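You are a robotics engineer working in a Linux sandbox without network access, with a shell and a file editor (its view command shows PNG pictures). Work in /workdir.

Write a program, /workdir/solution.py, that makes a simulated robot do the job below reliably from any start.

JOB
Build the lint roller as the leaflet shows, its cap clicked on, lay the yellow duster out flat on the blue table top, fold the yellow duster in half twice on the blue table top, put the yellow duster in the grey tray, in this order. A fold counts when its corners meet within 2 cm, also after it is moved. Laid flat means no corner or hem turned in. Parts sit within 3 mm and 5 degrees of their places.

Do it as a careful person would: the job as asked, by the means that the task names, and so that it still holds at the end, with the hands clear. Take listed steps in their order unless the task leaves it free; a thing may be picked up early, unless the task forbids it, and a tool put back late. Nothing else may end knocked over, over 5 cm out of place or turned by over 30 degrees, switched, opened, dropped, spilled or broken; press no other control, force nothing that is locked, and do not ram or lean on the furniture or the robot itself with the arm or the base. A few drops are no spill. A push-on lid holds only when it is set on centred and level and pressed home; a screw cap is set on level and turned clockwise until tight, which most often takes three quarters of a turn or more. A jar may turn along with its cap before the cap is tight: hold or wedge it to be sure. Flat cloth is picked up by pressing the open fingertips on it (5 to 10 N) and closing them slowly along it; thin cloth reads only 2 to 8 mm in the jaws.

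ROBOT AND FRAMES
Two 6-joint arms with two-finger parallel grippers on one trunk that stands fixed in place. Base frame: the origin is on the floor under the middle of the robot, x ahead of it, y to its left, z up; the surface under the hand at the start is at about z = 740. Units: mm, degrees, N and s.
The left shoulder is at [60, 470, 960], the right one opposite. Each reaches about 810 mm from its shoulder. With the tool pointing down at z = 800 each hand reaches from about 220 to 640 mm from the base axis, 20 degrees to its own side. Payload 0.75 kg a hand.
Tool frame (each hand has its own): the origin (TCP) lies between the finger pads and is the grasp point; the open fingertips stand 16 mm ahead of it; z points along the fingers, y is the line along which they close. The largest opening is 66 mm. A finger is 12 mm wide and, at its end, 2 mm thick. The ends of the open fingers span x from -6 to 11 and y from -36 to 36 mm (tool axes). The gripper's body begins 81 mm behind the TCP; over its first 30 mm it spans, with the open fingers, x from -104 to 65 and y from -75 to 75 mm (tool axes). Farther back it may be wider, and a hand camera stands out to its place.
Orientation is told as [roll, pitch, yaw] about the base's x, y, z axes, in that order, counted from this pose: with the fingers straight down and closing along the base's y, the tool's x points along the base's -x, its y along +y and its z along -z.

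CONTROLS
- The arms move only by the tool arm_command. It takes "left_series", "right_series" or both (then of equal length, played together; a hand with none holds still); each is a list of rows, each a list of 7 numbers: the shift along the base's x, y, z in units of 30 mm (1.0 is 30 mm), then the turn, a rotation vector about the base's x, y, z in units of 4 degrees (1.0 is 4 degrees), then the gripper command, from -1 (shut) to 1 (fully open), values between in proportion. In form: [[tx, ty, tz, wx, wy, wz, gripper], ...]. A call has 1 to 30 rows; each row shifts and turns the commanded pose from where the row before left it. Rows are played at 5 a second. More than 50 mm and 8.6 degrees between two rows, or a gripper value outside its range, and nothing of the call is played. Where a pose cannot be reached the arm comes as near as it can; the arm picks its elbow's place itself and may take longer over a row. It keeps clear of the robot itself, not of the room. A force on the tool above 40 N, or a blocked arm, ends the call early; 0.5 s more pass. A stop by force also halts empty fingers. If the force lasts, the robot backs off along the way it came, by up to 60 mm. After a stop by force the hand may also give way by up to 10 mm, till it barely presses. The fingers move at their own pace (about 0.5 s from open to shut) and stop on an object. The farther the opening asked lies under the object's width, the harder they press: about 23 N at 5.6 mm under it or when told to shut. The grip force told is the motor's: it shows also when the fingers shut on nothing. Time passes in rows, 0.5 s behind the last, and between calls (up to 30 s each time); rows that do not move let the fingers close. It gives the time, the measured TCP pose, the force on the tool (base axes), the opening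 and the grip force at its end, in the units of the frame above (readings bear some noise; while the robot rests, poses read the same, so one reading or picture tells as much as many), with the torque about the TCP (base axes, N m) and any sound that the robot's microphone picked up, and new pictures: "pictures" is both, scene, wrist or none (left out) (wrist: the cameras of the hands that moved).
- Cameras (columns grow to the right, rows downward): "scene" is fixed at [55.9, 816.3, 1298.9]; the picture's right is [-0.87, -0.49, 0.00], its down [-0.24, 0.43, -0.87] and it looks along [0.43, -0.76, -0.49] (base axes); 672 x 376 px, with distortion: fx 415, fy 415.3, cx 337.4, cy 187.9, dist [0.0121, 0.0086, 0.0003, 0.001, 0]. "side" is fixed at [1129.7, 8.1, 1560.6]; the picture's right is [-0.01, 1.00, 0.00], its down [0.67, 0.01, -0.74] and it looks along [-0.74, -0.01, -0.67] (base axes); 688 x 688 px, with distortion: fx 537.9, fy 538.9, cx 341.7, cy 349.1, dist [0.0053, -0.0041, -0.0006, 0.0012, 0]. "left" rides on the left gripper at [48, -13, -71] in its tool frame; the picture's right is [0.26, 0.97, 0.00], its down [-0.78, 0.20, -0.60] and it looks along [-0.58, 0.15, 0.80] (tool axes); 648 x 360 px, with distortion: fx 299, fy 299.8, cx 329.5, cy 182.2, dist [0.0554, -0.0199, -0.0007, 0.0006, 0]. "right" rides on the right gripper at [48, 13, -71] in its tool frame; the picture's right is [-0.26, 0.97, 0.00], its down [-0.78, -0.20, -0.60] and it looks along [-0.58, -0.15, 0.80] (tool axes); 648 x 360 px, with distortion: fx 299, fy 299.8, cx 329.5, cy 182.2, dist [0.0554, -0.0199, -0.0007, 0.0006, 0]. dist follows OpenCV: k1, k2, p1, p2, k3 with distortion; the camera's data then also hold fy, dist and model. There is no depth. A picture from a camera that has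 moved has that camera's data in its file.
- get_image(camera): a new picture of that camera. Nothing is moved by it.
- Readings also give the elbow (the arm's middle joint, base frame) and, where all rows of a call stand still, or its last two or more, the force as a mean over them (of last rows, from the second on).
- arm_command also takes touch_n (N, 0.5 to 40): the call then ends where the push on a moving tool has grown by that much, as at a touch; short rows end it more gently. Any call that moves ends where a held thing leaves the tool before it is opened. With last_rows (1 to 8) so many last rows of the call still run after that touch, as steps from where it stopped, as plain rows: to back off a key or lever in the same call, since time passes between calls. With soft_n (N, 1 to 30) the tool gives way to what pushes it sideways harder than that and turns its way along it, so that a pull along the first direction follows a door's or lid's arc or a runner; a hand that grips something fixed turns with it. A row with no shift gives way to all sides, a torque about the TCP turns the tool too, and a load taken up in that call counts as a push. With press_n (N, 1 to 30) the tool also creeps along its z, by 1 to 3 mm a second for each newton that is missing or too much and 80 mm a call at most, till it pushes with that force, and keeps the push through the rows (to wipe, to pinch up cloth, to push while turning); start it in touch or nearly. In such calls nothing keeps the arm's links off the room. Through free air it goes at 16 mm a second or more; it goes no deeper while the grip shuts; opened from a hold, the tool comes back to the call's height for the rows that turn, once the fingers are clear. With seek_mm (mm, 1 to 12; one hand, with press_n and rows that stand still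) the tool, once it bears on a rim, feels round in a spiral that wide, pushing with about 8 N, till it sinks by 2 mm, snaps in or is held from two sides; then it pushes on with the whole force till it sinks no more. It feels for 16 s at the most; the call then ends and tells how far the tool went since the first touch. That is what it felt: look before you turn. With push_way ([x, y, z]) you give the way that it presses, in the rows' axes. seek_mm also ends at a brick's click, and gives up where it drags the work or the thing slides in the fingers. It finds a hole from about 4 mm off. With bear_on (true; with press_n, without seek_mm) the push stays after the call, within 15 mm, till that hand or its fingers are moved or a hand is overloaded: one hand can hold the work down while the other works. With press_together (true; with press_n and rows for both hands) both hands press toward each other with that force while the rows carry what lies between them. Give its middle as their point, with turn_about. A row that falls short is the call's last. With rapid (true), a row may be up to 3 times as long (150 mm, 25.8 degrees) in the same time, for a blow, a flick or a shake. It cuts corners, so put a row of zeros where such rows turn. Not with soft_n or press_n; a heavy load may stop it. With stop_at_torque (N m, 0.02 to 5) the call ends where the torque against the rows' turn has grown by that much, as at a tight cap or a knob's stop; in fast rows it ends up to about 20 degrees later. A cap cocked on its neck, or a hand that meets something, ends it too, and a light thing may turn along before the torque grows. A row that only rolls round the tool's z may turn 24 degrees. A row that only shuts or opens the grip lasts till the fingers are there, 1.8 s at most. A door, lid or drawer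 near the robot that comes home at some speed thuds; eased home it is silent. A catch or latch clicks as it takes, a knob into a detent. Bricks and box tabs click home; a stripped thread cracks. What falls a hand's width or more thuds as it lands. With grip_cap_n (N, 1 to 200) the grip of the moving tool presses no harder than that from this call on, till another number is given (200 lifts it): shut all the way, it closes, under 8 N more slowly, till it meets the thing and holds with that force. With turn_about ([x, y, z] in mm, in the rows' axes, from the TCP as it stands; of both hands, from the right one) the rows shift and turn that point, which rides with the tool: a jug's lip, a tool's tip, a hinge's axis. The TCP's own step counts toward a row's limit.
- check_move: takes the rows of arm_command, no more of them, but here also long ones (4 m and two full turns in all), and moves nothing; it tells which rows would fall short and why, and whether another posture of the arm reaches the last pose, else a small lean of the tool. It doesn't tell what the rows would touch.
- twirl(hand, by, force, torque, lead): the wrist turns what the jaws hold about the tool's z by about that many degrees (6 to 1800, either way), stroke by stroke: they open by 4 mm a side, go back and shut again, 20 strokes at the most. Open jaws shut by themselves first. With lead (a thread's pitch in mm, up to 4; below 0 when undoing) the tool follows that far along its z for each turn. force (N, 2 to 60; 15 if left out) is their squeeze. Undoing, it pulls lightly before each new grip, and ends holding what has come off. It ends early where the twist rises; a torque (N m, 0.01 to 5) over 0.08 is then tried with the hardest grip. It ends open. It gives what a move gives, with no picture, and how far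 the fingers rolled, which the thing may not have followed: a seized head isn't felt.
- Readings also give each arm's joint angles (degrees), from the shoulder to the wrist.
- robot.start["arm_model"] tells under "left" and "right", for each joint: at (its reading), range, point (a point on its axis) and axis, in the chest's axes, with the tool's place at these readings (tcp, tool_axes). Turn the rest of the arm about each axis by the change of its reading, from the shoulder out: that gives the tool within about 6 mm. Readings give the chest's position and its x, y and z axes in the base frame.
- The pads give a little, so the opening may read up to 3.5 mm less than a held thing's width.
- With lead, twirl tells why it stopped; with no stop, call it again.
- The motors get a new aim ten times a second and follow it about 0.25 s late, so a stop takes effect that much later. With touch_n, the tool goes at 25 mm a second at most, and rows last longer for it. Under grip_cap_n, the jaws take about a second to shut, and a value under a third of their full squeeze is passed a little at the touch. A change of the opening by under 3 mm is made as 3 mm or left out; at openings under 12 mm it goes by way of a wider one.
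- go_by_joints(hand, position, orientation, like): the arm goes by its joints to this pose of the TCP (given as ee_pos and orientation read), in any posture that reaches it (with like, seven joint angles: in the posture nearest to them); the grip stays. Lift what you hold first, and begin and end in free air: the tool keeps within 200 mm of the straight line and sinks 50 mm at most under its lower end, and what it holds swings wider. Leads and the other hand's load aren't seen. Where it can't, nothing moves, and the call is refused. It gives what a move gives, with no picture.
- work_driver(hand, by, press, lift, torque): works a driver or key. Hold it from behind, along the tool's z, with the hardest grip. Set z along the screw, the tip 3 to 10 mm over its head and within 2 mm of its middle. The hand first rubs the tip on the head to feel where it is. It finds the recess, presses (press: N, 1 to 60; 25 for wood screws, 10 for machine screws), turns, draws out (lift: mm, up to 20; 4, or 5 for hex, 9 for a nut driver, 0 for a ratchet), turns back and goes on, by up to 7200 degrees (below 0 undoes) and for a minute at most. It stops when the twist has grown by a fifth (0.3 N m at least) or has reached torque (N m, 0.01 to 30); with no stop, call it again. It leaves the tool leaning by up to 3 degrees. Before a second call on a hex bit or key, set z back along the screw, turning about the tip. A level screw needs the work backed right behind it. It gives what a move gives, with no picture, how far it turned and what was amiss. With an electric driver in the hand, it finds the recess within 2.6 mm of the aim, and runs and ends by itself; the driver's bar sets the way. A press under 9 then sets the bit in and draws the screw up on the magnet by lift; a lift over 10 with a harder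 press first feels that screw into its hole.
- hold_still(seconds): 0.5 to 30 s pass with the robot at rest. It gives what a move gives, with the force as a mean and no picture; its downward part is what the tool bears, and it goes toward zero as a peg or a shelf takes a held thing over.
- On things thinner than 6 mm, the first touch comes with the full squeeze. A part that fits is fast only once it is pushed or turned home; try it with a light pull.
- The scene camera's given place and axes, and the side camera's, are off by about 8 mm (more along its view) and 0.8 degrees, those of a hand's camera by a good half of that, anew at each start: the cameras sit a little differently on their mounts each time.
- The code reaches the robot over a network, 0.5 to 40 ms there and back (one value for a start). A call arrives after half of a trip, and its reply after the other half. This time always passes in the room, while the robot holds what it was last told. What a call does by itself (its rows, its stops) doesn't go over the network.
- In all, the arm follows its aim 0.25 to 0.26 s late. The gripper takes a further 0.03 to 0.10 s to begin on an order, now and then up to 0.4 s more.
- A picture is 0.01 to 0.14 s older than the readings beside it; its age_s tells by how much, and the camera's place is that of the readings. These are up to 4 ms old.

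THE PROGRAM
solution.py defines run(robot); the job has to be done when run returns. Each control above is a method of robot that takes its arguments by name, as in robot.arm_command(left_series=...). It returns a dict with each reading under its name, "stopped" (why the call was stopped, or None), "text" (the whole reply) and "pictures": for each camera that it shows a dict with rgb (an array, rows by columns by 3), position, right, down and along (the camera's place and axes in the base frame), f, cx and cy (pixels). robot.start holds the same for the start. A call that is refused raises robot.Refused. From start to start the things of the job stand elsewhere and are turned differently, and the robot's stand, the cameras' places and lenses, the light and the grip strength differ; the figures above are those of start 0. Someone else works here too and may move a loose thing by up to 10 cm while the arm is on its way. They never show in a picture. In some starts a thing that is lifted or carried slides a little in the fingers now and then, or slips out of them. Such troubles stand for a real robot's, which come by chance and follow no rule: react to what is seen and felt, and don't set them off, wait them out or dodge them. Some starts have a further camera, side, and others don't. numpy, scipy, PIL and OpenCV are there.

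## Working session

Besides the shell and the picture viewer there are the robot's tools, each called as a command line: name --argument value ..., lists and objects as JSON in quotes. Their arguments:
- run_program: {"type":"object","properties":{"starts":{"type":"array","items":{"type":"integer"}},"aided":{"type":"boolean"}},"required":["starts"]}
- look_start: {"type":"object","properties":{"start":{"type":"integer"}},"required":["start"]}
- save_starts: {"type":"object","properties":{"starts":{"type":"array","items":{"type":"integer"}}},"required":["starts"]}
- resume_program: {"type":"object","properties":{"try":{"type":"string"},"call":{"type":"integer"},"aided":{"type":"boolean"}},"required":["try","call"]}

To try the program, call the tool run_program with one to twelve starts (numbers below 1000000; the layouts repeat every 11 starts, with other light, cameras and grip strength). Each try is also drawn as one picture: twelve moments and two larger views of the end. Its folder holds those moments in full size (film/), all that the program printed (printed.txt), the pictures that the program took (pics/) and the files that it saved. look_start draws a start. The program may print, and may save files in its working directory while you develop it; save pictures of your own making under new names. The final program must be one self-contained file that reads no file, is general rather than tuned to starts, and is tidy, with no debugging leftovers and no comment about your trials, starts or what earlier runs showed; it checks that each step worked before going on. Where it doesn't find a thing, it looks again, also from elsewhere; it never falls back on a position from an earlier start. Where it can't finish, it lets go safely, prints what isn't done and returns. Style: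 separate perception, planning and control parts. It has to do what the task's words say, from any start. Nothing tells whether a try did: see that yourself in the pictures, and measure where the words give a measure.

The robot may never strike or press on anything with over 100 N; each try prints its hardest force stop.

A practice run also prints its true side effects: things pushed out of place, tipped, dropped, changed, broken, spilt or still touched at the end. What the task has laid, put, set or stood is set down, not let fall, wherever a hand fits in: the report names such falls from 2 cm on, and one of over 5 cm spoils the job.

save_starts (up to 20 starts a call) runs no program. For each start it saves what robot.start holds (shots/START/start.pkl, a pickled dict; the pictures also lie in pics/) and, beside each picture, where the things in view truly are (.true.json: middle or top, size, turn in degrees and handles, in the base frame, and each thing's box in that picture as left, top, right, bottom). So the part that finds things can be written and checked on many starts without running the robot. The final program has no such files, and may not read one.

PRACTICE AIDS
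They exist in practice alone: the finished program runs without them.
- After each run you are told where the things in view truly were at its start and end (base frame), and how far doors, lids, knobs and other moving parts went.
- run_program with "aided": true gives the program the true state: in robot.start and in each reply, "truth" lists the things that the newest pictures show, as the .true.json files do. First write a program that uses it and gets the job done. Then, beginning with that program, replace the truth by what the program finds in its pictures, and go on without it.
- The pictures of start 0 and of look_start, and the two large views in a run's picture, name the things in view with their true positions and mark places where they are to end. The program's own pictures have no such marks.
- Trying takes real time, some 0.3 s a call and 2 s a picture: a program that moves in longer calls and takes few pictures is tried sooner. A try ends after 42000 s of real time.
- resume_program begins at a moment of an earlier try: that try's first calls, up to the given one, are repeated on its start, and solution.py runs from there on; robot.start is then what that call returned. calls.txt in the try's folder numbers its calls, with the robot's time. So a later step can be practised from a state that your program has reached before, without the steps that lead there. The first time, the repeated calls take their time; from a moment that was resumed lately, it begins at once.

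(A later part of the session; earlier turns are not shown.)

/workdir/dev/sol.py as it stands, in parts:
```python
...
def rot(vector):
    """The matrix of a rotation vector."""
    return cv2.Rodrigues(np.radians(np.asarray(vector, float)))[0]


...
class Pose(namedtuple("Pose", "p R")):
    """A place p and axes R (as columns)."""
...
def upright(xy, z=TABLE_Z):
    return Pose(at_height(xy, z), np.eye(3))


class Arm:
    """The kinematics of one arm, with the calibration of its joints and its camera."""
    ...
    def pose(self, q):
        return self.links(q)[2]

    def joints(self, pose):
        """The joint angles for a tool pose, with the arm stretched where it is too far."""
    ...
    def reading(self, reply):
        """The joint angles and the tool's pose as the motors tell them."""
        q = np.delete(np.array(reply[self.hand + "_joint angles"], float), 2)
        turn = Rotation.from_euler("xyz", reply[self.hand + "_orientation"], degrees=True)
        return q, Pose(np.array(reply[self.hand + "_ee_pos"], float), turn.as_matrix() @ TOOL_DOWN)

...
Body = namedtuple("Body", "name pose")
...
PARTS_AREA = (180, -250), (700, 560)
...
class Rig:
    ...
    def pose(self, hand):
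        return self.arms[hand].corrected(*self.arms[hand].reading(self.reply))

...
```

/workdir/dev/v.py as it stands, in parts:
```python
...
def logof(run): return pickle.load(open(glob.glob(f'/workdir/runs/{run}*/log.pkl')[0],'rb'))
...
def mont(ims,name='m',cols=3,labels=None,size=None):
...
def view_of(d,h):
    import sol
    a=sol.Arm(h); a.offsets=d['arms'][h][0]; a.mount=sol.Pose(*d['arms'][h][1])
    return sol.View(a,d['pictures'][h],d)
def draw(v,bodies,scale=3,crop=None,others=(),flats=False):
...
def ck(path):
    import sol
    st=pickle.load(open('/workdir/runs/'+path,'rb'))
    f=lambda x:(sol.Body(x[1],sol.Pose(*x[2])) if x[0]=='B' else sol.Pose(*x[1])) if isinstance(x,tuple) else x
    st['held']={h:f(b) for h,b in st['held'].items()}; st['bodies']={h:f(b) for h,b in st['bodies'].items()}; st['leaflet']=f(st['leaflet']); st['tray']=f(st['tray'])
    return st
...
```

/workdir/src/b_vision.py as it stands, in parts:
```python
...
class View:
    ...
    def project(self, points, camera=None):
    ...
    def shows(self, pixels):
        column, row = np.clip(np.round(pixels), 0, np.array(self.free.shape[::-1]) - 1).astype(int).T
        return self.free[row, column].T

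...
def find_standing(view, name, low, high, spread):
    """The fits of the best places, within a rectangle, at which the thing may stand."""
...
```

run_program --starts '[20,21,22,23,24,25,26,27,28,29,30,31]' --aided true

```text
start 20: the program ran to its end; ended at 489 s after 402 calls; force stops 0; side effects: none; picture: runs/016_start20/film.png
truly, at the start (base frame, mm): roller drum middle [344.0, 177.0, 784.0], turned -156.0 degrees; bearing ring middle [303.0, 370.0, 746.0], turned -155.0 degrees; fresh lint roll middle [278.0, -59.0, 790.0], turned -131.0 degrees; roller cover middle [270.0, 251.0, 802.0], turned 89.0 degrees; roller end cap middle [423.0, 366.0, 749.0], turned 129.0 degrees; yellow duster middle [507.0, -85.0, 758.0], its own corners [[542.0, 35.0, 759.0], [503.0, -64.0, 741.0], [428.0, -197.0, 741.0], [565.0, -73.0, 797.0]], 20% lying open; blue table top top [560.0, -95.0, 740.0], turned -90.0 degrees; tray top [390.0, -440.0, 744.0], turned -90.0 degrees; lint roller handle middle [490.0, 175.0, 849.0], turned -90.0 degrees; grey tray middle [390.0, -440.0, 755.0], turned -90.0 degrees
truly, at the end (base frame, mm): roller drum middle [490.0, 175.0, 897.0], turned 111.0 degrees; bearing ring middle [490.0, 175.0, 847.0], turned -73.0 degrees; fresh lint roll middle [491.0, 175.0, 891.0], turned -63.0 degrees; roller cover middle [491.0, 173.0, 903.0], turned 177.0 degrees; roller end cap middle [490.0, 175.0, 951.0], turned 58.0 degrees; yellow duster middle [507.0, -85.0, 758.0], its own corners [[542.0, 35.0, 759.0], [503.0, -64.0, 741.0], [428.0, -197.0, 741.0], [565.0, -73.0, 797.0]], 20% lying open; blue table top top [560.0, -95.0, 740.0], turned -90.0 degrees; tray top [390.0, -440.0, 744.0], turned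 -90.0 degrees; lint roller handle middle [490.0, 175.0, 849.0], turned -90.0 degrees; leaflet middle [710.0, 187.0, 873.0], turned -89.0 degrees; grey tray middle [390.0, -440.0, 755.0], turned -90.0 degrees

start 21: the program ran to its end; ended at 522 s after 503 calls; force stops 0; side effects: lr roll is still touched; picture: runs/016_start21/film.png
truly, at the start (base frame, mm): roller drum middle [400.0, 141.0, 784.0], turned -29.0 degrees; bearing ring middle [391.0, 42.0, 746.0], turned 112.0 degrees; fresh lint roll middle [481.0, 116.0, 790.0], turned 69.0 degrees; roller cover middle [302.0, 302.0, 802.0], turned -10.0 degrees; roller end cap middle [328.0, 136.0, 749.0], turned -124.0 degrees; yellow duster middle [462.0, -98.0, 761.0], its own corners [[515.0, 9.0, 756.0], [451.0, -92.0, 741.0], [358.0, -149.0, 741.0], [531.0, -105.0, 769.0]], 19% lying open; blue table top top [560.0, -45.0, 740.0], turned -90.0 degrees; tray top [390.0, -390.0, 744.0], turned -90.0 degrees; lint roller handle middle [490.0, 225.0, 849.0], turned -90.0 degrees; grey tray middle [390.0, -390.0, 755.0], turned -90.0 degrees
truly, at the end (base frame, mm): roller drum middle [490.0, 224.0, 897.0], turned -53.0 degrees; bearing ring middle [491.0, 224.0, 847.0], turned 94.0 degrees; fresh lint roll middle [377.0, 162.0, 1061.0], turned 72.0 degrees; roller cover middle [302.0, 302.0, 802.0], turned -10.0 degrees; roller end cap middle [338.0, 70.0, 749.0], turned -129.0 degrees; yellow duster middle [462.0, -98.0, 761.0], its own corners [[515.0, 9.0, 756.0], [451.0, -92.0, 741.0], [358.0, -149.0, 741.0], [531.0, -105.0, 769.0]], 19% lying open; blue table top top [560.0, -45.0, 740.0], turned -90.0 degrees; tray top [390.0, -390.0, 744.0], turned -90.0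 degrees; lint roller handle middle [490.0, 225.0, 849.0], turned -95.0 degrees; grey tray middle [390.0, -390.0, 755.0], turned -90.0 degrees; leaflet middle [692.0, 302.0, 873.0], turned -102.0 degrees

start 22: the program ran to its end; ended at 474 s after 403 calls; force stops 0; side effects: none; picture: runs/016_start22/film.png
truly, at the start (base frame, mm): roller drum middle [359.0, 143.0, 784.0], turned 127.0 degrees; bearing ring middle [235.0, 122.0, 746.0], turned 3.0 degrees; fresh lint roll middle [333.0, 284.0, 790.0], turned -126.0 degrees; roller cover middle [460.0, 396.0, 802.0], turned -13.0 degrees; roller end cap middle [259.0, 361.0, 749.0], turned 2.0 degrees; yellow duster middle [444.0, -84.0, 762.0], its own corners [[485.0, 10.0, 771.0], [437.0, -81.0, 741.0], [375.0, -159.0, 743.0], [514.0, -83.0, 759.0]], 18% lying open; blue table top top [560.0, -45.0, 740.0], turned -90.0 degrees; tray top [390.0, -390.0, 744.0], turned -90.0 degrees; lint roller handle middle [490.0, 225.0, 849.0], turned -90.0 degrees
truly, at the end (base frame, mm): roller drum middle [490.0, 224.0, 897.0], turned 90.0 degrees; bearing ring middle [490.0, 224.0, 847.0], turned 153.0 degrees; fresh lint roll middle [489.0, 225.0, 891.0], turned -56.0 degrees; roller cover middle [490.0, 225.0, 903.0], turned 53.0 degrees; roller end cap middle [490.0, 225.0, 951.0], turned 89.0 degrees; yellow duster middle [444.0, -84.0, 762.0], its own corners [[485.0, 10.0, 771.0], [437.0, -81.0, 741.0], [375.0, -159.0, 743.0], [514.0, -83.0, 759.0]], 18% lying open; blue table top top [560.0, -45.0, 740.0], turned -90.0 degrees; tray top [390.0, -390.0, 744.0], turned -90.0 degrees; lint roller handle middle [490.0, 225.0, 849.0], turned -92.0 degrees; leaflet middle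 [701.0, 298.0, 873.0], turned -74.0 degrees; grey tray middle [390.0, -390.0, 755.0], turned -90.0 degrees

start 23: the program ran to its end; ended at 412 s after 358 calls; force stops 0; side effects: lr roll is still touched; picture: runs/016_start23/film.png
truly, at the start (base frame, mm): roller drum middle [360.0, 122.0, 784.0], turned -81.0 degrees; bearing ring middle [511.0, 365.0, 746.0], turned 53.0 degrees; fresh lint roll middle [301.0, 260.0, 790.0], turned 88.0 degrees; roller cover middle [377.0, 196.0, 802.0], turned 178.0 degrees; roller end cap middle [418.0, 327.0, 749.0], turned 86.0 degrees; yellow duster middle [536.0, -24.0, 763.0], its own corners [[595.0, 71.0, 746.0], [526.0, -4.0, 741.0], [431.0, -62.0, 741.0], [600.0, -45.0, 761.0]], 18% lying open; blue table top top [610.0, 5.0, 740.0], turned -90.0 degrees; tray top [440.0, -340.0, 744.0], turned -90.0 degrees; lint roller handle middle [540.0, 275.0, 849.0], turned -90.0 degrees; grey tray middle [440.0, -340.0, 755.0], turned -90.0 degrees
truly, at the end (base frame, mm): roller drum middle [541.0, 275.0, 885.0], turned -127.0 degrees; bearing ring middle [643.0, 157.0, 746.0], turned -107.0 degrees; fresh lint roll middle [384.0, 165.0, 1060.0], turned -164.0 degrees; roller cover middle [377.0, 196.0, 802.0], turned 178.0 degrees; roller end cap middle [418.0, 327.0, 749.0], turned 86.0 degrees; yellow duster middle [536.0, -24.0, 763.0], its own corners [[595.0, 71.0, 746.0], [526.0, -4.0, 741.0], [431.0, -62.0, 741.0], [600.0, -45.0, 761.0]], 18% lying open; blue table top top [610.0, 5.0, 740.0], turned -90.0 degrees; tray top [440.0, -340.0, 744.0], turned -90.0 degrees; lint roller handle middle [541.0, 275.0, 850.0], turned -91.0 degrees; grey tray middle [440.0, -340.0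, 755.0], turned -90.0 degrees

start 24: the program ran to its end; ended at 136 s after 64 calls; force stops 0; side effects: none; picture: runs/016_start24/film.png
truly, at the start (base frame, mm): roller drum middle [417.0, 47.0, 784.0], turned 107.0 degrees; bearing ring middle [592.0, 145.0, 746.0], turned -58.0 degrees; fresh lint roll middle [532.0, 341.0, 790.0], turned 6.0 degrees; roller cover middle [389.0, 171.0, 802.0], turned 59.0 degrees; roller end cap middle [491.0, 131.0, 749.0], turned -148.0 degrees; yellow duster middle [489.0, -119.0, 763.0], its own corners [[559.0, -13.0, 761.0], [481.0, -103.0, 741.0], [383.0, -135.0, 741.0], [559.0, -143.0, 760.0]], 20% lying open; blue table top top [610.0, -45.0, 740.0], turned -90.0 degrees; tray top [440.0, -390.0, 744.0], turned -90.0 degrees; lint roller handle middle [540.0, 225.0, 849.0], turned -90.0 degrees; grey tray middle [440.0, -390.0, 755.0], turned -90.0 degrees
truly, at the end (base frame, mm): roller drum middle [417.0, 47.0, 784.0], turned 107.0 degrees; bearing ring middle [555.0, 75.0, 746.0], turned -57.0 degrees; fresh lint roll middle [532.0, 341.0, 790.0], turned 6.0 degrees; roller cover middle [389.0, 171.0, 802.0], turned 59.0 degrees; roller end cap middle [491.0, 131.0, 749.0], turned -148.0 degrees; yellow duster middle [489.0, -119.0, 763.0], its own corners [[559.0, -13.0, 761.0], [481.0, -103.0, 741.0], [383.0, -135.0, 741.0], [559.0, -143.0, 760.0]], 20% lying open; blue table top top [610.0, -45.0, 740.0], turned -90.0 degrees; tray top [440.0, -390.0, 744.0], turned -90.0 degrees; lint roller handle middle [540.0, 225.0, 849.0], turned -90.0 degrees; grey tray middle [440.0, -390.0, 755.0], turned -90.0 degrees

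start 25: the program ran to its end; ended at 501 s after 380 calls; force stops 0; side effects: none; picture: runs/016_start25/film.png
truly, at the start (base frame, mm): roller drum middle [322.0, 168.0, 784.0], turned -48.0 degrees; bearing ring middle [306.0, 338.0, 746.0], turned -147.0 degrees; fresh lint roll middle [402.0, 222.0, 790.0], turned 15.0 degrees; roller cover middle [610.0, 371.0, 802.0], turned -35.0 degrees; roller end cap middle [212.0, 192.0, 749.0], turned 137.0 degrees; yellow duster middle [517.0, -117.0, 762.0], its own corners [[605.0, -31.0, 768.0], [506.0, -91.0, 741.0], [398.0, -151.0, 741.0], [585.0, -128.0, 768.0]], 20% lying open; blue table top top [560.0, -45.0, 740.0], turned -90.0 degrees; tray top [390.0, -390.0, 744.0], turned -90.0 degrees; lint roller handle middle [490.0, 225.0, 849.0], turned -90.0 degrees
truly, at the end (base frame, mm): roller drum middle [490.0, 225.0, 897.0], turned -87.0 degrees; bearing ring middle [491.0, 225.0, 847.0], turned -32.0 degrees; fresh lint roll middle [491.0, 225.0, 891.0], turned -35.0 degrees; roller cover middle [490.0, 225.0, 903.0], turned 15.0 degrees; roller end cap middle [490.0, 225.0, 951.0], turned -80.0 degrees; yellow duster middle [517.0, -117.0, 762.0], its own corners [[605.0, -31.0, 768.0], [506.0, -91.0, 741.0], [398.0, -151.0, 741.0], [585.0, -128.0, 768.0]], 20% lying open; blue table top top [560.0, -45.0, 740.0], turned -90.0 degrees; tray top [390.0, -390.0, 744.0], turned -90.0 degrees; lint roller handle middle [490.0, 225.0, 849.0], turned -92.0 degrees; leaflet middle [764.0, 308.0, 873.0], turned -91.0 degrees; grey tray middle [390.0, -390.0, 755.0], turned -90.0 degrees

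start 26: the program ran to its end; ended at 660 s after 633 calls; force stops 0; side effects: none; picture: runs/016_start26/film.png
truly, at the start (base frame, mm): roller drum middle [251.0, 101.0, 784.0], turned -35.0 degrees; bearing ring middle [523.0, 111.0, 746.0], turned -113.0 degrees; fresh lint roll middle [421.0, 366.0, 790.0], turned -69.0 degrees; roller cover middle [262.0, 370.0, 802.0], turned 33.0 degrees; roller end cap middle [434.0, 210.0, 749.0], turned 3.0 degrees; yellow duster middle [494.0, -39.0, 763.0], its own corners [[543.0, 60.0, 745.0], [477.0, -35.0, 741.0], [392.0, -89.0, 742.0], [566.0, -65.0, 742.0]], 18% lying open; blue table top top [560.0, 5.0, 740.0], turned -90.0 degrees; tray top [390.0, -340.0, 744.0], turned -90.0 degrees; grey tray middle [390.0, -340.0, 755.0], turned -90.0 degrees; lint roller handle middle [490.0, 275.0, 849.0], turned -90.0 degrees
truly, at the end (base frame, mm): roller drum middle [490.0, 275.0, 897.0], turned 64.0 degrees; bearing ring middle [490.0, 274.0, 847.0], turned -103.0 degrees; fresh lint roll middle [490.0, 275.0, 891.0], turned -16.0 degrees; roller cover middle [491.0, 276.0, 903.0], turned 157.0 degrees; roller end cap middle [490.0, 275.0, 951.0], turned -16.0 degrees; yellow duster middle [494.0, -39.0, 763.0], its own corners [[543.0, 60.0, 745.0], [477.0, -34.0, 741.0], [392.0, -89.0, 742.0], [566.0, -65.0, 742.0]], 19% lying open; tray top [390.0, -340.0, 744.0], turned -90.0 degrees; lint roller handle middle [490.0, 275.0, 849.0], turned -92.0 degrees; leaflet middle [713.0, 275.0, 873.0], turned -107.0 degrees; grey tray middle [390.0, -340.0, 755.0], turned -90.0 degrees

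start 27: the program ran to its end; ended at 525 s after 472 calls; force stops 0; side effects: none; picture: runs/016_start27/film.png
truly, at the start (base frame, mm): roller drum middle [413.0, 390.0, 784.0], turned 163.0 degrees; bearing ring middle [302.0, 156.0, 746.0], turned 130.0 degrees; fresh lint roll middle [336.0, 308.0, 790.0], turned -88.0 degrees; roller cover middle [456.0, 469.0, 802.0], turned -41.0 degrees; roller end cap middle [225.0, 356.0, 749.0], turned 158.0 degrees; yellow duster middle [383.0, -14.0, 761.0], its own corners [[452.0, 73.0, 748.0], [373.0, -22.0, 741.0], [281.0, -45.0, 742.0], [448.0, -35.0, 749.0]], 18% lying open; blue table top top [510.0, 5.0, 740.0], turned -90.0 degrees; tray top [340.0, -340.0, 744.0], turned -90.0 degrees; lint roller handle middle [440.0, 275.0, 849.0], turned -90.0 degrees; grey tray middle [340.0, -340.0, 755.0], turned -90.0 degrees
truly, at the end (base frame, mm): roller drum middle [440.0, 275.0, 897.0], turned 108.0 degrees; bearing ring middle [440.0, 275.0, 847.0], turned -73.0 degrees; fresh lint roll middle [439.0, 274.0, 891.0], turned -141.0 degrees; roller cover middle [440.0, 273.0, 903.0], turned 14.0 degrees; roller end cap middle [440.0, 275.0, 951.0], turned -68.0 degrees; yellow duster middle [383.0, -14.0, 761.0], its own corners [[452.0, 73.0, 748.0], [373.0, -22.0, 741.0], [281.0, -45.0, 742.0], [448.0, -35.0, 749.0]], 18% lying open; blue table top top [510.0, 5.0, 740.0], turned -90.0 degrees; tray top [340.0, -340.0, 744.0], turned -90.0 degrees; lint roller handle middle [440.0, 275.0, 849.0], turned -101.0 degrees; leaflet middle [637.0, 366.0, 873.0], turned -99.0 degrees; grey tray middle [340.0, -340.0, 755.0], turned -90.0 degrees

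start 28: the program ran to its end; ended at 542 s after 424 calls; force stops 0; side effects: none; picture: runs/016_start28/film.png
truly, at the start (base frame, mm): roller drum middle [305.0, 225.0, 784.0], turned -10.0 degrees; bearing ring middle [315.0, 154.0, 746.0], turned 12.0 degrees; fresh lint roll middle [294.0, 307.0, 790.0], turned 143.0 degrees; roller cover middle [383.0, 344.0, 802.0], turned 117.0 degrees; roller end cap middle [458.0, 109.0, 749.0], turned -11.0 degrees; yellow duster middle [422.0, -101.0, 760.0], its own corners [[473.0, -1.0, 754.0], [415.0, -100.0, 741.0], [336.0, -178.0, 741.0], [451.0, -89.0, 790.0]], 18% lying open; blue table top top [510.0, -45.0, 740.0], turned -90.0 degrees; tray top [340.0, -390.0, 744.0], turned -90.0 degrees; lint roller handle middle [440.0, 225.0, 849.0], turned -90.0 degrees
truly, at the end (base frame, mm): roller drum middle [440.0, 225.0, 897.0], turned -78.0 degrees; bearing ring middle [441.0, 225.0, 847.0], turned -39.0 degrees; fresh lint roll middle [439.0, 226.0, 891.0], turned 44.0 degrees; roller cover middle [383.0, 344.0, 802.0], turned 117.0 degrees; roller end cap middle [440.0, 225.0, 951.0], turned -47.0 degrees; yellow duster middle [422.0, -101.0, 760.0], its own corners [[473.0, -1.0, 754.0], [415.0, -100.0, 741.0], [336.0, -178.0, 741.0], [451.0, -89.0, 790.0]], 18% lying open; blue table top top [510.0, -45.0, 740.0], turned -90.0 degrees; tray top [340.0, -390.0, 744.0], turned -90.0 degrees; lint roller handle middle [440.0, 225.0, 849.0], turned -92.0 degrees; grey tray middle [340.0, -390.0, 755.0], turned -90.0 degrees; leaflet middle [651.0, 322.0, 873.0], turned -74.0 degrees

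start 29: the program ran to its end; ended at 524 s after 526 calls; force stops 0; side effects: lr roll is still touched; picture: runs/016_start29/film.png
truly, at the start (base frame, mm): roller drum middle [393.0, 209.0, 784.0], turned 146.0 degrees; bearing ring middle [357.0, 27.0, 746.0], turned -159.0 degrees; fresh lint roll middle [316.0, 329.0, 790.0], turned -138.0 degrees; roller cover middle [490.0, 236.0, 802.0], turned -123.0 degrees; roller end cap middle [293.0, 104.0, 749.0], turned -70.0 degrees; yellow duster middle [516.0, -216.0, 761.0], its own corners [[553.0, -104.0, 762.0], [509.0, -210.0, 741.0], [432.0, -316.0, 741.0], [584.0, -200.0, 750.0]], 18% lying open; blue table top top [560.0, -145.0, 740.0], turned -90.0 degrees; tray top [390.0, -490.0, 744.0], turned -90.0 degrees; lint roller handle middle [490.0, 125.0, 849.0], turned -90.0 degrees; leaflet middle [684.0, 126.0, 873.0], turned -88.0 degrees
truly, at the end (base frame, mm): roller drum middle [487.0, 126.0, 897.0], turned 95.0 degrees; bearing ring middle [488.0, 125.0, 847.0], turned -157.0 degrees; fresh lint roll middle [366.0, 171.0, 1052.0], turned -67.0 degrees; roller cover middle [490.0, 236.0, 802.0], turned -123.0 degrees; roller end cap middle [293.0, 104.0, 749.0], turned -70.0 degrees; yellow duster middle [516.0, -216.0, 761.0], its own corners [[553.0, -104.0, 762.0], [509.0, -210.0, 741.0], [432.0, -316.0, 741.0], [584.0, -200.0, 750.0]], 18% lying open; blue table top top [560.0, -145.0, 740.0], turned -90.0 degrees; tray top [390.0, -490.0, 744.0], turned -90.0 degrees; lint roller handle middle [488.0, 126.0, 850.0], turned -93.0 degrees; grey tray middle [390.0, -490.0, 755.0], turned -90.0 degrees; leaflet middle [684.0, 126.0, 873.0], turned -88.0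 degrees

start 30: the program ran to its end; ended at 569 s after 538 calls; force stops 0; side effects: none; picture: runs/016_start30/film.png
truly, at the start (base frame, mm): roller drum middle [483.0, 105.0, 784.0], turned 107.0 degrees; bearing ring middle [421.0, 382.0, 746.0], turned 118.0 degrees; fresh lint roll middle [259.0, 358.0, 790.0], turned 22.0 degrees; roller cover middle [397.0, 261.0, 802.0], turned -131.0 degrees; roller end cap middle [393.0, 124.0, 749.0], turned -100.0 degrees; yellow duster middle [448.0, -138.0, 758.0], its own corners [[474.0, -24.0, 763.0], [438.0, -124.0, 741.0], [386.0, -263.0, 741.0], [515.0, -126.0, 773.0]], 18% lying open; blue table top top [560.0, -95.0, 740.0], turned -90.0 degrees; tray top [390.0, -440.0, 744.0], turned -90.0 degrees; lint roller handle middle [490.0, 175.0, 849.0], turned -90.0 degrees; grey tray middle [390.0, -440.0, 755.0], turned -90.0 degrees
truly, at the end (base frame, mm): roller drum middle [490.0, 175.0, 897.0], turned 34.0 degrees; bearing ring middle [490.0, 175.0, 847.0], turned -159.0 degrees; fresh lint roll middle [489.0, 174.0, 891.0], turned 108.0 degrees; roller cover middle [490.0, 174.0, 903.0], turned -54.0 degrees; roller end cap middle [490.0, 175.0, 951.0], turned -107.0 degrees; yellow duster middle [448.0, -138.0, 758.0], its own corners [[474.0, -24.0, 763.0], [438.0, -124.0, 741.0], [386.0, -263.0, 741.0], [515.0, -126.0, 773.0]], 18% lying open; blue table top top [560.0, -95.0, 740.0], turned -90.0 degrees; tray top [390.0, -440.0, 744.0], turned -90.0 degrees; lint roller handle middle [490.0, 175.0, 849.0], turned -93.0 degrees; leaflet middle [778.0, 169.0, 873.0], turned -87.0 degrees; grey tray middle [390.0, -440.0, 755.0], turned -90.0 degrees

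start 31: the program ran to its end; ended at 579 s after 545 calls; force stops 0; side effects: lr roll is still touched; picture: runs/016_start31/film.png
truly, at the start (base frame, mm): roller drum middle [344.0, 177.0, 784.0], turned -156.0 degrees; bearing ring middle [303.0, 370.0, 746.0], turned -155.0 degrees; fresh lint roll middle [278.0, -59.0, 790.0], turned -131.0 degrees; roller cover middle [270.0, 251.0, 802.0], turned 89.0 degrees; roller end cap middle [424.0, 366.0, 749.0], turned 128.0 degrees; yellow duster middle [507.0, -85.0, 758.0], its own corners [[542.0, 35.0, 759.0], [503.0, -64.0, 741.0], [428.0, -197.0, 741.0], [565.0, -73.0, 797.0]], 20% lying open; blue table top top [560.0, -95.0, 740.0], turned -90.0 degrees; tray top [390.0, -440.0, 744.0], turned -90.0 degrees; lint roller handle middle [490.0, 175.0, 849.0], turned -90.0 degrees; grey tray middle [390.0, -440.0, 755.0], turned -90.0 degrees
truly, at the end (base frame, mm): roller drum middle [491.0, 175.0, 897.0], turned 111.0 degrees; bearing ring middle [490.0, 174.0, 847.0], turned -57.0 degrees; fresh lint roll middle [368.0, 172.0, 1063.0], turned -64.0 degrees; roller cover middle [270.0, 251.0, 802.0], turned 89.0 degrees; roller end cap middle [424.0, 366.0, 749.0], turned 128.0 degrees; yellow duster middle [507.0, -85.0, 758.0], its own corners [[542.0, 35.0, 759.0], [503.0, -64.0, 741.0], [428.0, -197.0, 741.0], [565.0, -73.0, 797.0]], 20% lying open; blue table top top [560.0, -95.0, 740.0], turned -90.0 degrees; tray top [390.0, -440.0, 744.0], turned -90.0 degrees; lint roller handle middle [490.0, 175.0, 849.0], turned -95.0 degrees; grey tray middle [390.0, -440.0, 755.0], turned -90.0 degrees; leaflet middle [710.0, 187.0, 873.0], turned -89.0 degrees
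```

```bash
cd /workdir && for s in 20 21 22 23 24 25 26 27 28 29 30 31; do echo "== $s $(stat -c '%y' runs/016_start$s/log.pkl | cut -c12-19) $(grep -o 't=[0-9]* rt=[0-9]*' runs/016_start$s/out.txt | tail -1)"; grep -h "ENTER\|SEATED\|found\|stop:\|Failure\|Lost\|Error" runs/016_start$s/out.txt | sed -E 's/t=[0-9]+ rt=[0-9]+ //; s/(ENTER [a-z]+ [A-Za-z]+).*/\1/; s/ENTER //; s/\[[0-9]+\] //; s/  +/ /g' | cut -c1-150 | tr '\n' ';'; echo; done
```

```text
== 20 08:21:42 t=489 rt=598
ring True;SEATED ring [ 0.5 0. 101.4] 101.2;drum False;drum True;SEATED drum [ 0.5 -0. 113.6] 113.2;roll True;SEATED roll [ 0.1 0.1 101.2] 101.2;cap True; push_home/click/step/shift/move/play stop: None | sound: snap;SEATED cap [ -0.2 0. 202.6] 201.8;cover True;SEATED cover [ 1.6 0.3 100.5] 101.2;
== 21 08:22:25 t=516 rt=650
ring True;SEATED ring [ 0.3 -0. 101.1] 101.2;drum True;SEATED drum [ 0.1 -0.1 113.8] 113.2;found cap [343.4 75.7 740. ] 2 [331.7 139.2 740. ];roll False;roll False;roll False;roll False;roll False;roll False;roll False;roll False;roll False; raise Failure(f"the {self.name} doesn't go onto the handle");<run_path>.Failure: the roll doesn't go onto the handle;
== 22 08:21:42 t=474 rt=598
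ring True;SEATED ring [ 0.7 0. 101. ] 101.2;drum True;SEATED drum [ 0.2 0. 113.1] 113.2;roll False;roll True;SEATED roll [ -0.3 0.1 101.2] 101.2;cap True; push_home/click/step/shift/move/play stop: None | sound: snap;SEATED cap [ -0.4 0. 202.6] 201.8;cover True;SEATED cover [ -0.7 0.4 100.6] 101.2;
== 23 08:20:28 t=405 rt=519
ring True; let_go/grip/play stop: None | sound: thud;SEATED ring None 101.2;drum True;SEATED drum [ 0.1 -0. 101.7] 113.2;roll False;roll False;roll True; raise Failure(f"the {self.name} doesn't go home");<run_path>.Failure: the roll doesn't go home;
== 24 08:14:54 t=128 rt=187
 raise Failure("can't find the " + " and the ".join(sorted(missing)) + " standing on the table");<run_path>.Failure: can't find the ring standing on the table;
== 25 08:21:44 t=502 rt=599
ring True;SEATED ring [ 0.3 0. 101.2] 101.2;drum True;SEATED drum [ 0.7 0. 113.5] 113.2;roll True;SEATED roll [ 0.7 0.1 101.9] 101.2;cap True; push_home/click/step/shift/move/play stop: None | sound: snap;SEATED cap [ -0.1 0. 202.7] 201.8;cover True;SEATED cover [ -0.6 0.3 100.9] 101.2;
== 26 08:25:57 t=660 rt=855
ring True;ring False;ring False;ring True;SEATED ring [ -0.3 -0. 101.6] 101.2;drum True;SEATED drum [ 0.3 0. 113.3] 113.2;roll False;roll False;roll True;SEATED roll [ -1.4 0.2 101.5] 101.2;cap True; push_home/click/step/shift/move/play stop: None | sound: snap;SEATED cap [ -0.1 0. 202.7] 201.8;cover True;SEATED cover [ 0.8 -0.1 100.5] 101.2;
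== 27 08:22:19 t=525 rt=650
ring False;ring True;SEATED ring [ 0.3 0. 101.3] 101.2;drum True;SEATED drum [ 0.2 0. 113.1] 113.2;roll False;roll False;roll True;SEATED roll [ -1.1 0.1 101.1] 101.2;cap True; push_home/click/step/shift/move/play stop: None | sound: snap;SEATED cap [ -0.3 0. 202.8] 201.8;cover True;SEATED cover [ -0.2 -0.1 100.6] 101.2;
== 28 08:22:01 t=538 rt=628
ring True;SEATED ring [ 0.5 0. 100.9] 101.2;drum False;drum True;SEATED drum [ 0.2 0. 113.8] 113.2;roll True;SEATED roll [ -0.9 0. 101. ] 101.2;cap False;cap True; push_home/click/step/shift/move/play stop: None | sound: snap;SEATED cap [ -0.4 0. 203.1] 201.8; raise Failure(f"the {name} doesn't stay in view");<run_path>.Failure: the cover doesn't stay in view;
== 29 08:22:34 t=519 rt=659
ring False;ring True;SEATED ring [ 0.3 -0. 101.3] 101.2;drum True;SEATED drum [ -0.2 0. 113.7] 113.2;roll False;roll False;roll False;roll False;roll False;roll False;roll False;roll False;roll False; raise Failure(f"the {self.name} doesn't go onto the handle");<run_path>.Failure: the roll doesn't go onto the handle;
== 30 08:23:30 t=569 rt=719
ring True;SEATED ring [ 0.4 -0. 101.2] 101.2;drum True;SEATED drum [ -0.1 0. 113.5] 113.2;roll False;roll True;SEATED roll [ -1.4 0.2 101.7] 101.2;cap True; push_home/click/step/shift/move/play stop: None | sound: snap;SEATED cap [ -0.1 0. 202.6] 201.8;cover False;cover True;SEATED cover [ 0. -0. 100.2] 101.2;
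== 31 08:23:03 t=573 rt=687
ring True;SEATED ring [ 0.2 -0. 101.5] 101.2;drum True;SEATED drum [ -0.1 -0. 113.7] 113.2;roll False;roll False;roll False;roll False;roll False;roll False;roll False;roll False;roll False; raise Failure(f"the {self.name} doesn't go onto the handle");<run_path>.Failure: the roll doesn't go onto the handle;
```

```bash
cd /workdir && f(){ sed -E 's/t=[0-9]+ rt=[0-9]+ //; s/  +/ /g; s/\[ /[/g' | cut -c1-330; }; echo 23; sed -n 1,32p runs/016_start23/out.txt | f; echo 24; head -12 runs/016_start24/out.txt | f; echo 28; grep -A12 "checkpoint cap" runs/016_start28/out.txt | f
```

```text
23
[32] checkpoint survey
[32] grasp ring 26 -69 [-1.3 36.9 107.4 60.6 39.5 -120.1]
[34] sight ring [(0.93, 117)] [-0.8 -0.1 -0.1]
[42] width 31.7 32.9 [1.1 -1.1 -0.3]
[43] placing 28 10
[45] along 0.75 [0.2 0.1 0.2 0.4 -0.7 -0. ] 31.7
[45] stand 0.9 104 [-0.1 -0.5 -0.1 -0. 0. ]
[50] along 0.73 [0. 0. -0. 0. -0. 0.] 31.7
[50] stand 0.96 31 [-0.2 0.5 -0. -0. -0. ]
[51] guide handle 0.95 198 [0.6 1.7 0.9 0.1 -0. ]
[51] guide handle 0.95 198 [0. 0.1 -0. 0. 0. ]
[51] across 1.0 13 [5.4 -0. 10.9 0. -4.9 0. ]
[58] guide handle 0.94 198 [0.9 1.8 0.9 0.1 -0.1]
[58] guide handle 0.94 198 [0.1 0.2 -0. 0. -0. ]
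[58] across 0.52 28 [6.3 -0. -7.7 0. -9.5 0. ]
[69] lined 15 [0.1 -0.5 215.4]
[78] ENTER ring True [0.3 -0.8 215.6] [1. -1.5 216. ] [1.9 -1.5 216.2] [1.7 -0.7 213.6] [0.6 -0.1 211.1] [1. -0.3 210.8] [0.9 0.4 209.1] [1.3 0.2 208.9] [0.8 0.5 207. ]
[79] guide handle 0.95 182 [0.5 2.2 0.8 0.2 -0.1]
[79] guide handle 0.95 182 [0.1 0.2 0. 0.1 -0. ]
[79] across 0.5 24 [-3.7 0. 1.9 -0. -1.3 -0. ]
[79] pushed True 0 [-3.2 0.5 208.1]
[81] guide handle 0.95 183 [1.4 2. 0.8 0.2 0.2]
[81] guide handle 0.95 183 [-0.1 0.2 0. 0.1 0.2]
[81] across 0.64 21 [0.2 0. 2.3 -0. -7.3 -0. ]
[83] pushed True 11 [1.5 -2.4 211.5] [1.5 -2.4 211.5]
[85] guide handle 0.94 186 [1.3 2.2 1. 0.2 0.3]
[85] guide handle 0.95 186 [-0.2 0.2 0. 0.1 0.3]
[85] across 0.55 67 [-10.4 -0. -19.2 -0. 1.6 0. ]
[87] pushed True 9 [2.4 -3. 187.9] [2.4 -3. 187.9]
[89] guide handle 0.96 181 [0.2 3.2 1.1 -0.3 -0.1]
[89] guide handle 0.95 180 [0.1 -0.1 -0.1 -0.1 -0.1]
[89] across 0.47 67 [-12.2 0. -0.5 -0. -0.3 -0. ]
24
[32] checkpoint survey
[32] grasp ring 17 24 [43.5 63.2 53.6 -48.4 55.9 93.5]
[34] sight ring [(0.06, 119)] [1.5 -0.1 1.5]
Traceback (most recent call last):
 File "solution.py", line 1372, in main
 try: build_roller(rig)
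 ~~~~~~~~~~~~^^^^^
 File "solution.py", line 1314, in build_roller
 if pick(rig, name):
 ~~~~^^^^^^^^^^^
 File "solution.py", line 1098, in pick
 grasp = reach_for(rig, name)
28
[398] checkpoint cap
{'cap': ([440.0, 225.0, 951.0], 0), 'stand': ([440.0, 225.0, 849.0], 0)}
[400] grasp cover 25 -85 [0.3 24.4 127.6 62.5 43.7 -137.5]
[402] sight cover [(0.39, 170)] [0.7 -0.4 1.4]
[404] grasp cover 25 -85 [0.3 24.4 127.6 62.5 43.7 -137.5]
[406] sight cover [(0.4, 165)] [0.7 -0.7 1.6]
[408] grasp cover 25 -85 [0.3 24.4 127.6 62.5 43.7 -137.5]
[410] sight cover [(0.44, 164)] [0.8 0.3 1.5]
[412] grasp cover 25 -85 [0.3 24.4 127.6 62.5 43.7 -137.5]
[414] sight cover [(0.44, 163)] [1.7 0.4 1.4]
[416] grasp cover 25 -85 [0.3 24.4 127.6 62.5 43.7 -137.5]
[418] sight cover [(0.41, 164)] [1.1 0.4 1.4]
Traceback (most recent call last):
```

```bash
cd /workdir && f(){ sed -E 's/t=[0-9]+ rt=[0-9]+ //; s/  +/ /g; s/\[ /[/g' | cut -c1-300; }; for s in 26 31; do echo $s; grep -A45 "grasp roll" runs/016_start$s/out.txt | grep -v guide | head -26| f; done
```

```text
26
[272] grasp roll 26 -72 [-0.3 24.5 125.5 62.3 35.8 -125.9]
[274] sight roll [(0.92, 255), (0.91, 255)] [-0.9 -0.2 0.2]
[281] width 44.1 16.2 [2.3 -0.7 -0.1]
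[282] placing 32 -20
[284] along 0.94 [0.4 0.5 -0.7 -0. -0.6 0. ] 44.1
[284] stand 0.78 18 [-0.6 -0.1 -0.2 -0. 0. ]
[289] along 0.98 [0.5 0.1 -0.4 0. -0.6 0. ] 44.1
[289] stand 0.0 0 [0.1 0.1 -0.4 0. -0.6]
[290] across 0.92 94 [-1.3 0. 2. 0.1 1.5 -0. ]
[306] across 0.97 83 [-0.3 0. -0.6 0. -0.3 0. ]
[319] lined 26 [3.3 -0.5 203.1]
[352] ENTER roll False [3.3 0.4 202.9] [2.6 0.3 201. ] [-0.4 0.7 201.2] [-1.3 0.8 201.1] [-2. 0.9 201.4] [-2.1 0.9 201.4] [-2.2 1.1 201.4] [-2.8 0.9 201.1] [-3.8 1.3 201.1] [-4.2 1.4 201.1] [-3.9 1.1 202. ] [-2.4 0.4 205. ] [-2.2 0.3 205.1] [-1.8 0.1 205.3] [-0.4 -0.7 205.7] [0.1 -0.8 205.7] [-0.5 -
[357] along 0.99 [4.7 0.5 -3.7 0.2 -1.2 0. ] 44.1
[357] stand 0.0 0 [4.1 0.3 6.5 0.2 1.7]
[358] across 0.93 94 [-2.3 0.1 4.4 0.1 -0.8 0. ]
[379] across 0.95 83 [-0.3 0. -0.3 0. -0.1 0. ]
[384] lined 23 [3.5 -0.6 203.3]
[397] ENTER roll False [2.2 -0.6 200.9] [-0.4 -0.3 200.7] [-0.9 -0.2 200.7] [-2.2 -0.3 200.9] [-3.1 0.4 201. ] [-1.7 1.4 201.6] [-1.7 -0. 200.9] [-1. 0.6 201.4] [-0.1 0.5 201.4] [-0.2 0.3 201.3] [-0. 0.4 201.3] [0.5 0.2 201.3] [0.2 0.2 201.2]
[402] along 0.94 [1.4 -0.9 0.3 0.5 -1.8 -0. ] 45.8
[402] stand 0.0 0 [0.3 -1.3 0.3 0.5 -1.8]
[403] across 0.84 73 [1. 0. 0.2 -0. -3.6 -0. ]
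[413] across 0.94 80 [-0.6 0. -0.4 0. 0. 0. ]
[422] lined 16 [3.6 1.5 201.1]
[453] ENTER roll True [1.6 1.4 199.1] [-0.5 1.5 198.3] [-2.7 1.7 197.5] [-3.4 1.9 197.4] [-3.9 1.9 197.4] [-4.6 1.8 197.5] [-4. 1.6 200.3] [-3.5 1.9 201.9] [-2.8 1.7 202.4] [-1.9 1.9 204. ] [-1.8 1.9 204.1] [-1.1 1.8 203.5] [-1.1 1.7 203.6] [-0.3 1.5 203.4] [-0. 1.5 203.4] [-0.6 1.3 202.1] [-1. 1.7 
[454] across 0.86 83 [1.5 0. 0.1 0. 2. -0. ]
31
[185] grasp roll 31 -100 [60.9 43.9 84.5 41. 31.4 -70.6]
[187] sight roll [(0.89, 257), (0.89, 258)] [0.9 0.6 1.7]
[194] width 44.0 16.2 [-0.8 -1.3 0.4]
[195] placing 34 -30
[197] along 0.89 [0.1 0.3 -0.6 -0.2 -0.2 -0. ] 43.6
[197] stand 0.89 18 [-0.5 0.4 -0.3 -0. -0. ]
[202] along 1.0 [0. 0.1 -0.3 -0. -0. 0. ] 43.6
[202] stand 0.0 0 [0. 0.2 -0.3 -0. -0. ]
[203] across 0.88 79 [-1.1 0. 1. 0. 0.4 -0. ]
[221] across 0.97 86 [-0.1 0.1 -0.4 -0. 0.2 0. ]
[245] lined 39 [-1.9 0.3 201.9]
[249] ENTER roll False [-2. 0.1 202. ] [-1. 0.1 202.6] [0.2 -0.2 202.6] [1.7 -0.6 203. ]
[254] along 0.95 [0.5 -0.4 -0.4 -0. -0.6 0. ] 43.6
[254] stand 0.0 0 [0.1 -0.4 -0.4 -0. -0.6]
[255] across 0.94 84 [0.4 0. 0.9 -0. 0.4 0. ]
[267] across 0.97 86 [0.1 0.1 -0.5 -0. 0.1 0. ]
[271] lined 13 [0.3 -0.5 205.1]
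[278] ENTER roll False [0.4 -0.6 203.5] [0.6 -0.8 201.7] [1.3 -0.9 201.7] [2.2 -0.8 201.8] [3. -0.6 201.2] [3.7 -0.8 201.2] [3.9 -0.5 201.1]
[283] along 0.81 [0.2 0. -0.4 0.2 -0.2 -0. ] 43.6
[283] stand 0.0 0 [0.1 -0.1 -0.4 0.2 -0.2]
[284] across 0.91 75 [-1.5 0. 0.9 -0. -0.7 -0. ]
[293] across 0.95 85 [-0.1 0. 0.1 0. 0.1 -0. ]
[297] lined 10 [-0.1 1.2 204.3]
[305] ENTER roll False [-0.7 0.9 202.7] [0.3 0.7 201.9] [1. 0.2 201.8] [1.1 -0.3 201.7] [2. -0.7 201.4] [2.6 -1. 200.3] [3. -1.1 199.7] [3. -1.1 199.2]
[310] along 0.97 [1.1 -1.5 -0.2 -2.6 2.5 0. ] 43.2
[310] stand 0.0 0 [7.7 0.4 9.4 -1.3 16.9]
```

```bash
cd /workdir/dev && cat > t11.py <<'E'
from v import *; import sol; from sol import *
def at(L,n): return [d for d in L if d['n']==n][0]
ims=[];lab=[]
L=logof('016_start23')
for n in (51,58,79): ims.append(at(L,n)['pictures']['right']['rgb'][::-1,::-1][20:200,170:494]); lab.append(f'23:{n}')
L=logof('016_start28'); d=at(L,402); v=view_of(d,'left'); ims.append(draw(v,[ck('016_start28/ck_cap.pkl')['bodies']['cover']],2)); lab.append('28')
L=logof('016_start24'); print([d['n'] for d in L if 'left' in d.get('pictures',{})])
b=Body('ring',upright((555,75))); 
for d in L:
    if d['n']>=34 and 'left' in d.get('pictures',{}) and 'arms' in d:
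        v=view_of(d,'left'); fs=find_standing(v,'ring',*PARTS_AREA,(4,4,3,1.5,1.5,1)); print(d['n'],v.project(b.pose.p).round(),[(round(f.quality,2),f.body.pose.p.round()) for f in fs])
        if len(ims)<9 and v.shows(v.project(b.pose.p)[None])[0]: ims.append(draw(v,[b],1)); lab.append(f"24:{d['n']}")
mont(ims,cols=3,labels=lab,size=(648,360))
E
python3 t11.py
```

```text
[0, 8, 10, 12, 14, 16, 18, 20, 22, 34, 36, 38, 40, 42, 44, 46, 48, 50, 52, 54, 56, 58, 60, 62, 64]
34 [236. -99.] []
36 [111. 219.] [(np.float32(0.14), array([331., 585., 740.])), (np.float32(0.12), array([308., 585., 740.])), (np.float32(0.07), array([626., 579., 740.]))]
38 [114. 274.] [(np.float32(0.14), array([331., 588., 740.])), (np.float32(0.09), array([243., 191., 740.])), (np.float32(0.04), array([262., 295., 740.]))]
40 [370. 236.] [(0.51, array([553.,  80., 739.])), (np.float32(0.19), array([ 539., -266.,  738.])), (np.float32(0.17), array([ 331., -261.,  739.]))]
42 [160. 150.] [(np.float32(0.27), array([585., 201., 740.])), (0.24, array([409.,  56., 741.])), (np.float32(0.14), array([417.,  40., 738.]))]
44 [182. 140.] [(0.27, array([412.,  51., 741.])), (np.float32(0.18), array([424.,  28., 740.])), (np.float32(0.16), array([277., 585., 740.]))]
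46 [237. 236.] [(0.46, array([551.,  72., 740.])), (np.float32(0.13), array([331., 581., 740.])), (np.float32(0.08), array([370., 581., 740.]))]
48 [401. 208.] [(0.43, array([551.,  72., 740.])), (0.29, array([414.,  46., 740.])), (np.float32(0.2), array([ 532., -274.,  741.]))]
50 [152.  49.] [(0.42, array([552.,  70., 740.])), (np.float32(0.08), array([377., 146., 740.])), (np.float32(0.01), array([389., 130., 740.]))]
52 [ 97. 116.] [(np.float32(0.11), array([427., 585., 740.])), (np.float32(0.09), array([449., 584., 740.])), (np.float32(0.09), array([340., 585., 741.]))]
54 [317. 128.] [(0.44, array([551.,  73., 741.])), (np.float32(0.14), array([448., -95., 740.])), (np.float32(0.11), array([414.,  54., 740.]))]
56 [448. 258.] [(np.float32(0.19), array([235.,  -8., 741.])), (np.float32(0.13), array([ 426., -123.,  741.])), (np.float32(0.04), array([250., 263., 740.]))]
58 [77. 12.] [(np.float32(0.12), array([552.,  74., 740.])), (np.float32(0.12), array([554., 574., 741.])), (np.float32(0.09), array([373., 154., 740.]))]
60 [452. 143.] [(0.43, array([550.,  72., 740.])), (np.float32(0.38), array([412.,  47., 741.])), (np.float32(0.09), array([ 414., -264.,  740.]))]
62 [190. 140.] [(0.27, array([412.,  51., 741.])), (np.float32(0.17), array([423.,  31., 740.])), (np.float32(0.17), array([280., 585., 740.]))]
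64 [231. 233.] [(0.42, array([551.,  72., 741.])), (np.float32(0.21), array([608., 382., 740.])), (np.float32(0.1), array([310., 581., 741.]))]
```

View /workdir/view/m.png

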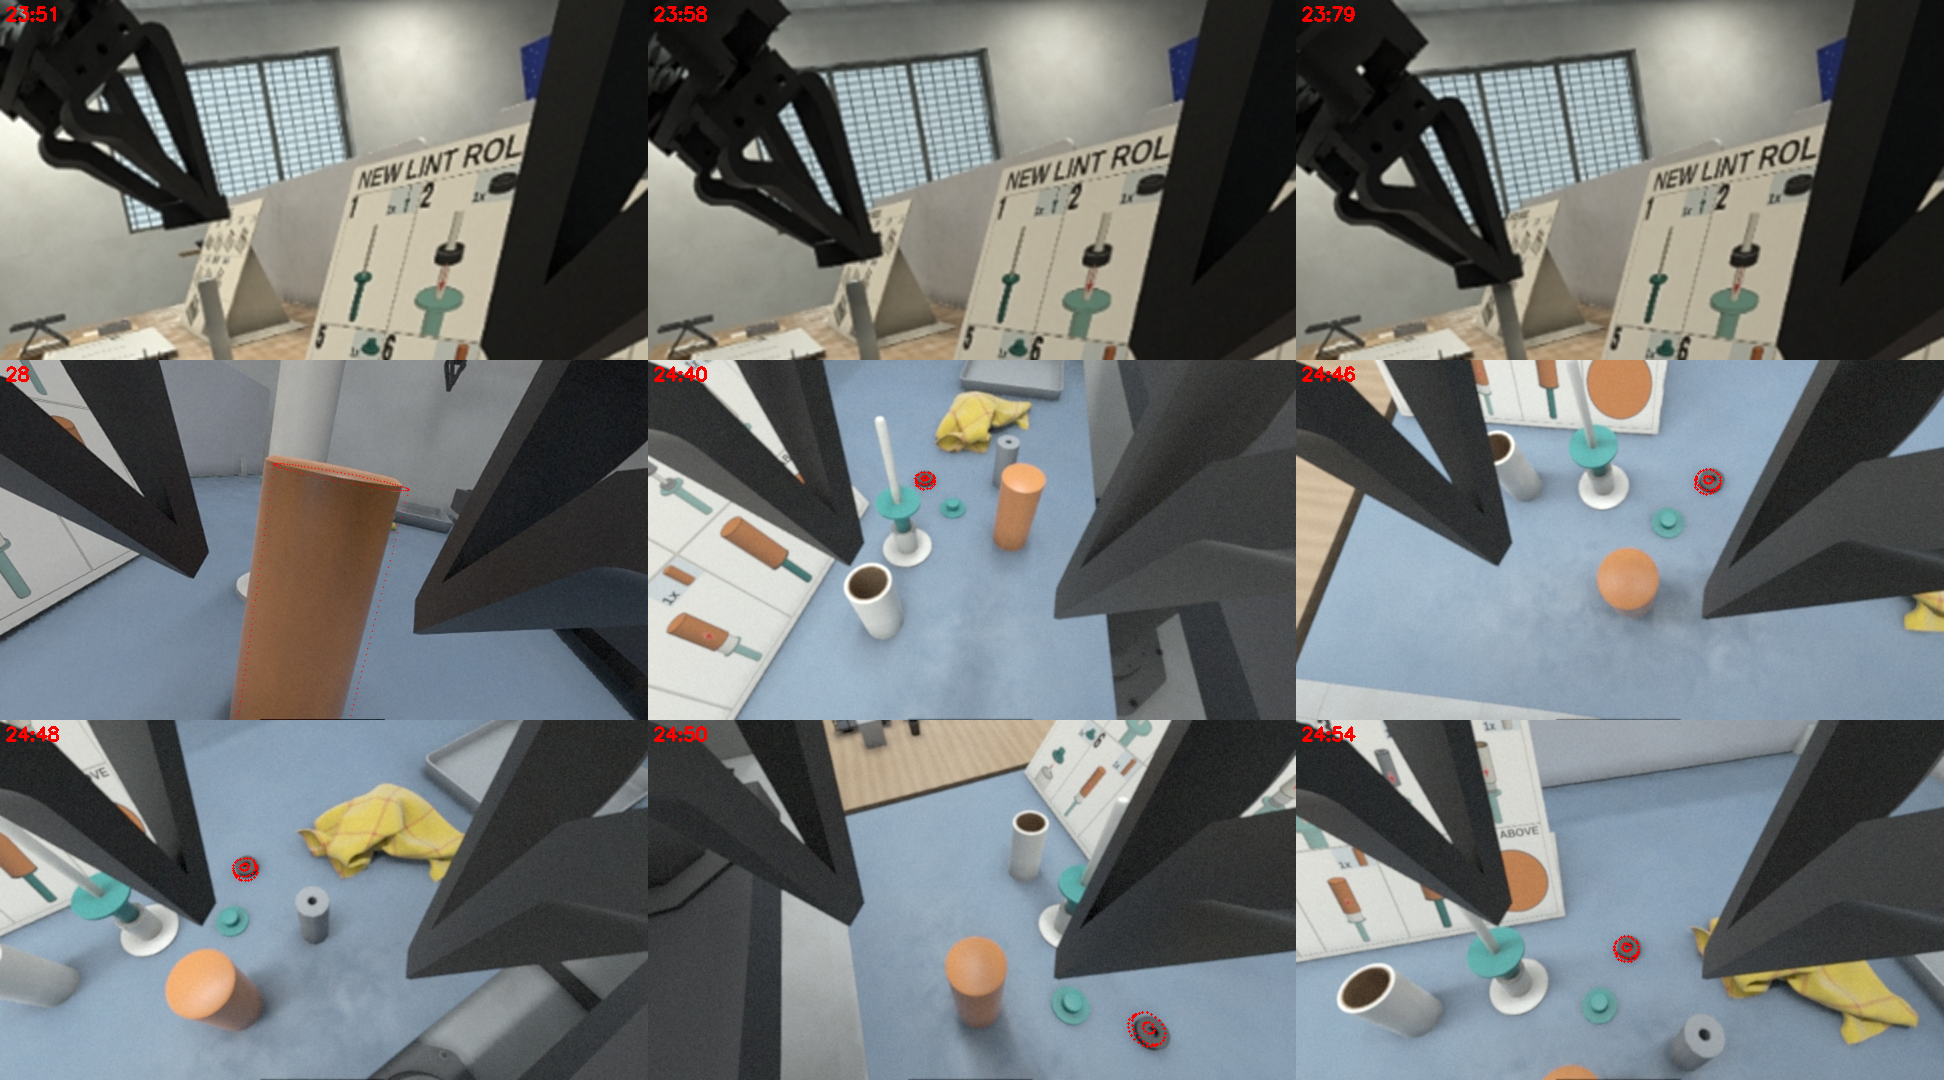

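```bash
cd /workdir/dev && cat > t12.py <<'E'
from v import *; import sol; from sol import *
import matplotlib; matplotlib.use('Agg'); import matplotlib.pyplot as plt
fig,ax=plt.subplots(6,2,figsize=(19,12))
for col,run in enumerate(('016_start26','016_start31')):
    L=logof(run); arm=Arm('left'); q,cmd=arm.reading(L[0]); qp=q; R=[]
    for d in L[1:]:
        rows=d['kw'].get('left_series')
        if rows is None: continue
        for r in rows: cmd=Pose(cmd.p+30*np.array(r[:3]),rot(4*np.array(r[3:6]))@cmd.R)
        q,told=arm.reading(d); q=arm.joints(told); R.append((d['n'],arm.joints(cmd)-q,q-qp)); qp=q
    n=np.array([r[0] for r in R]); lag=np.array([r[1] for r in R]); dq=np.array([r[2] for r in R])
    for j in range(6):
        c=np.where(dq[:,j]>.08,'r',np.where(dq[:,j]<-.08,'b','k')); ax[j,col].scatter(n,lag[:,j],c=c,s=8); m=np.median(lag[:,j]); ax[j,col].set_ylim(m-2.5,m+2.5); ax[j,col].grid()
plt.tight_layout(); plt.savefig('../view/m.png',dpi=90)
E
python3 t12.py
```

```text
Traceback (most recent call last):
  File "/workdir/dev/t12.py", line 2, in <module>
    import matplotlib; matplotlib.use('Agg'); import matplotlib.pyplot as plt
    ^^^^^^^^^^^^^^^^^
ModuleNotFoundError: No module named 'matplotlib'
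```

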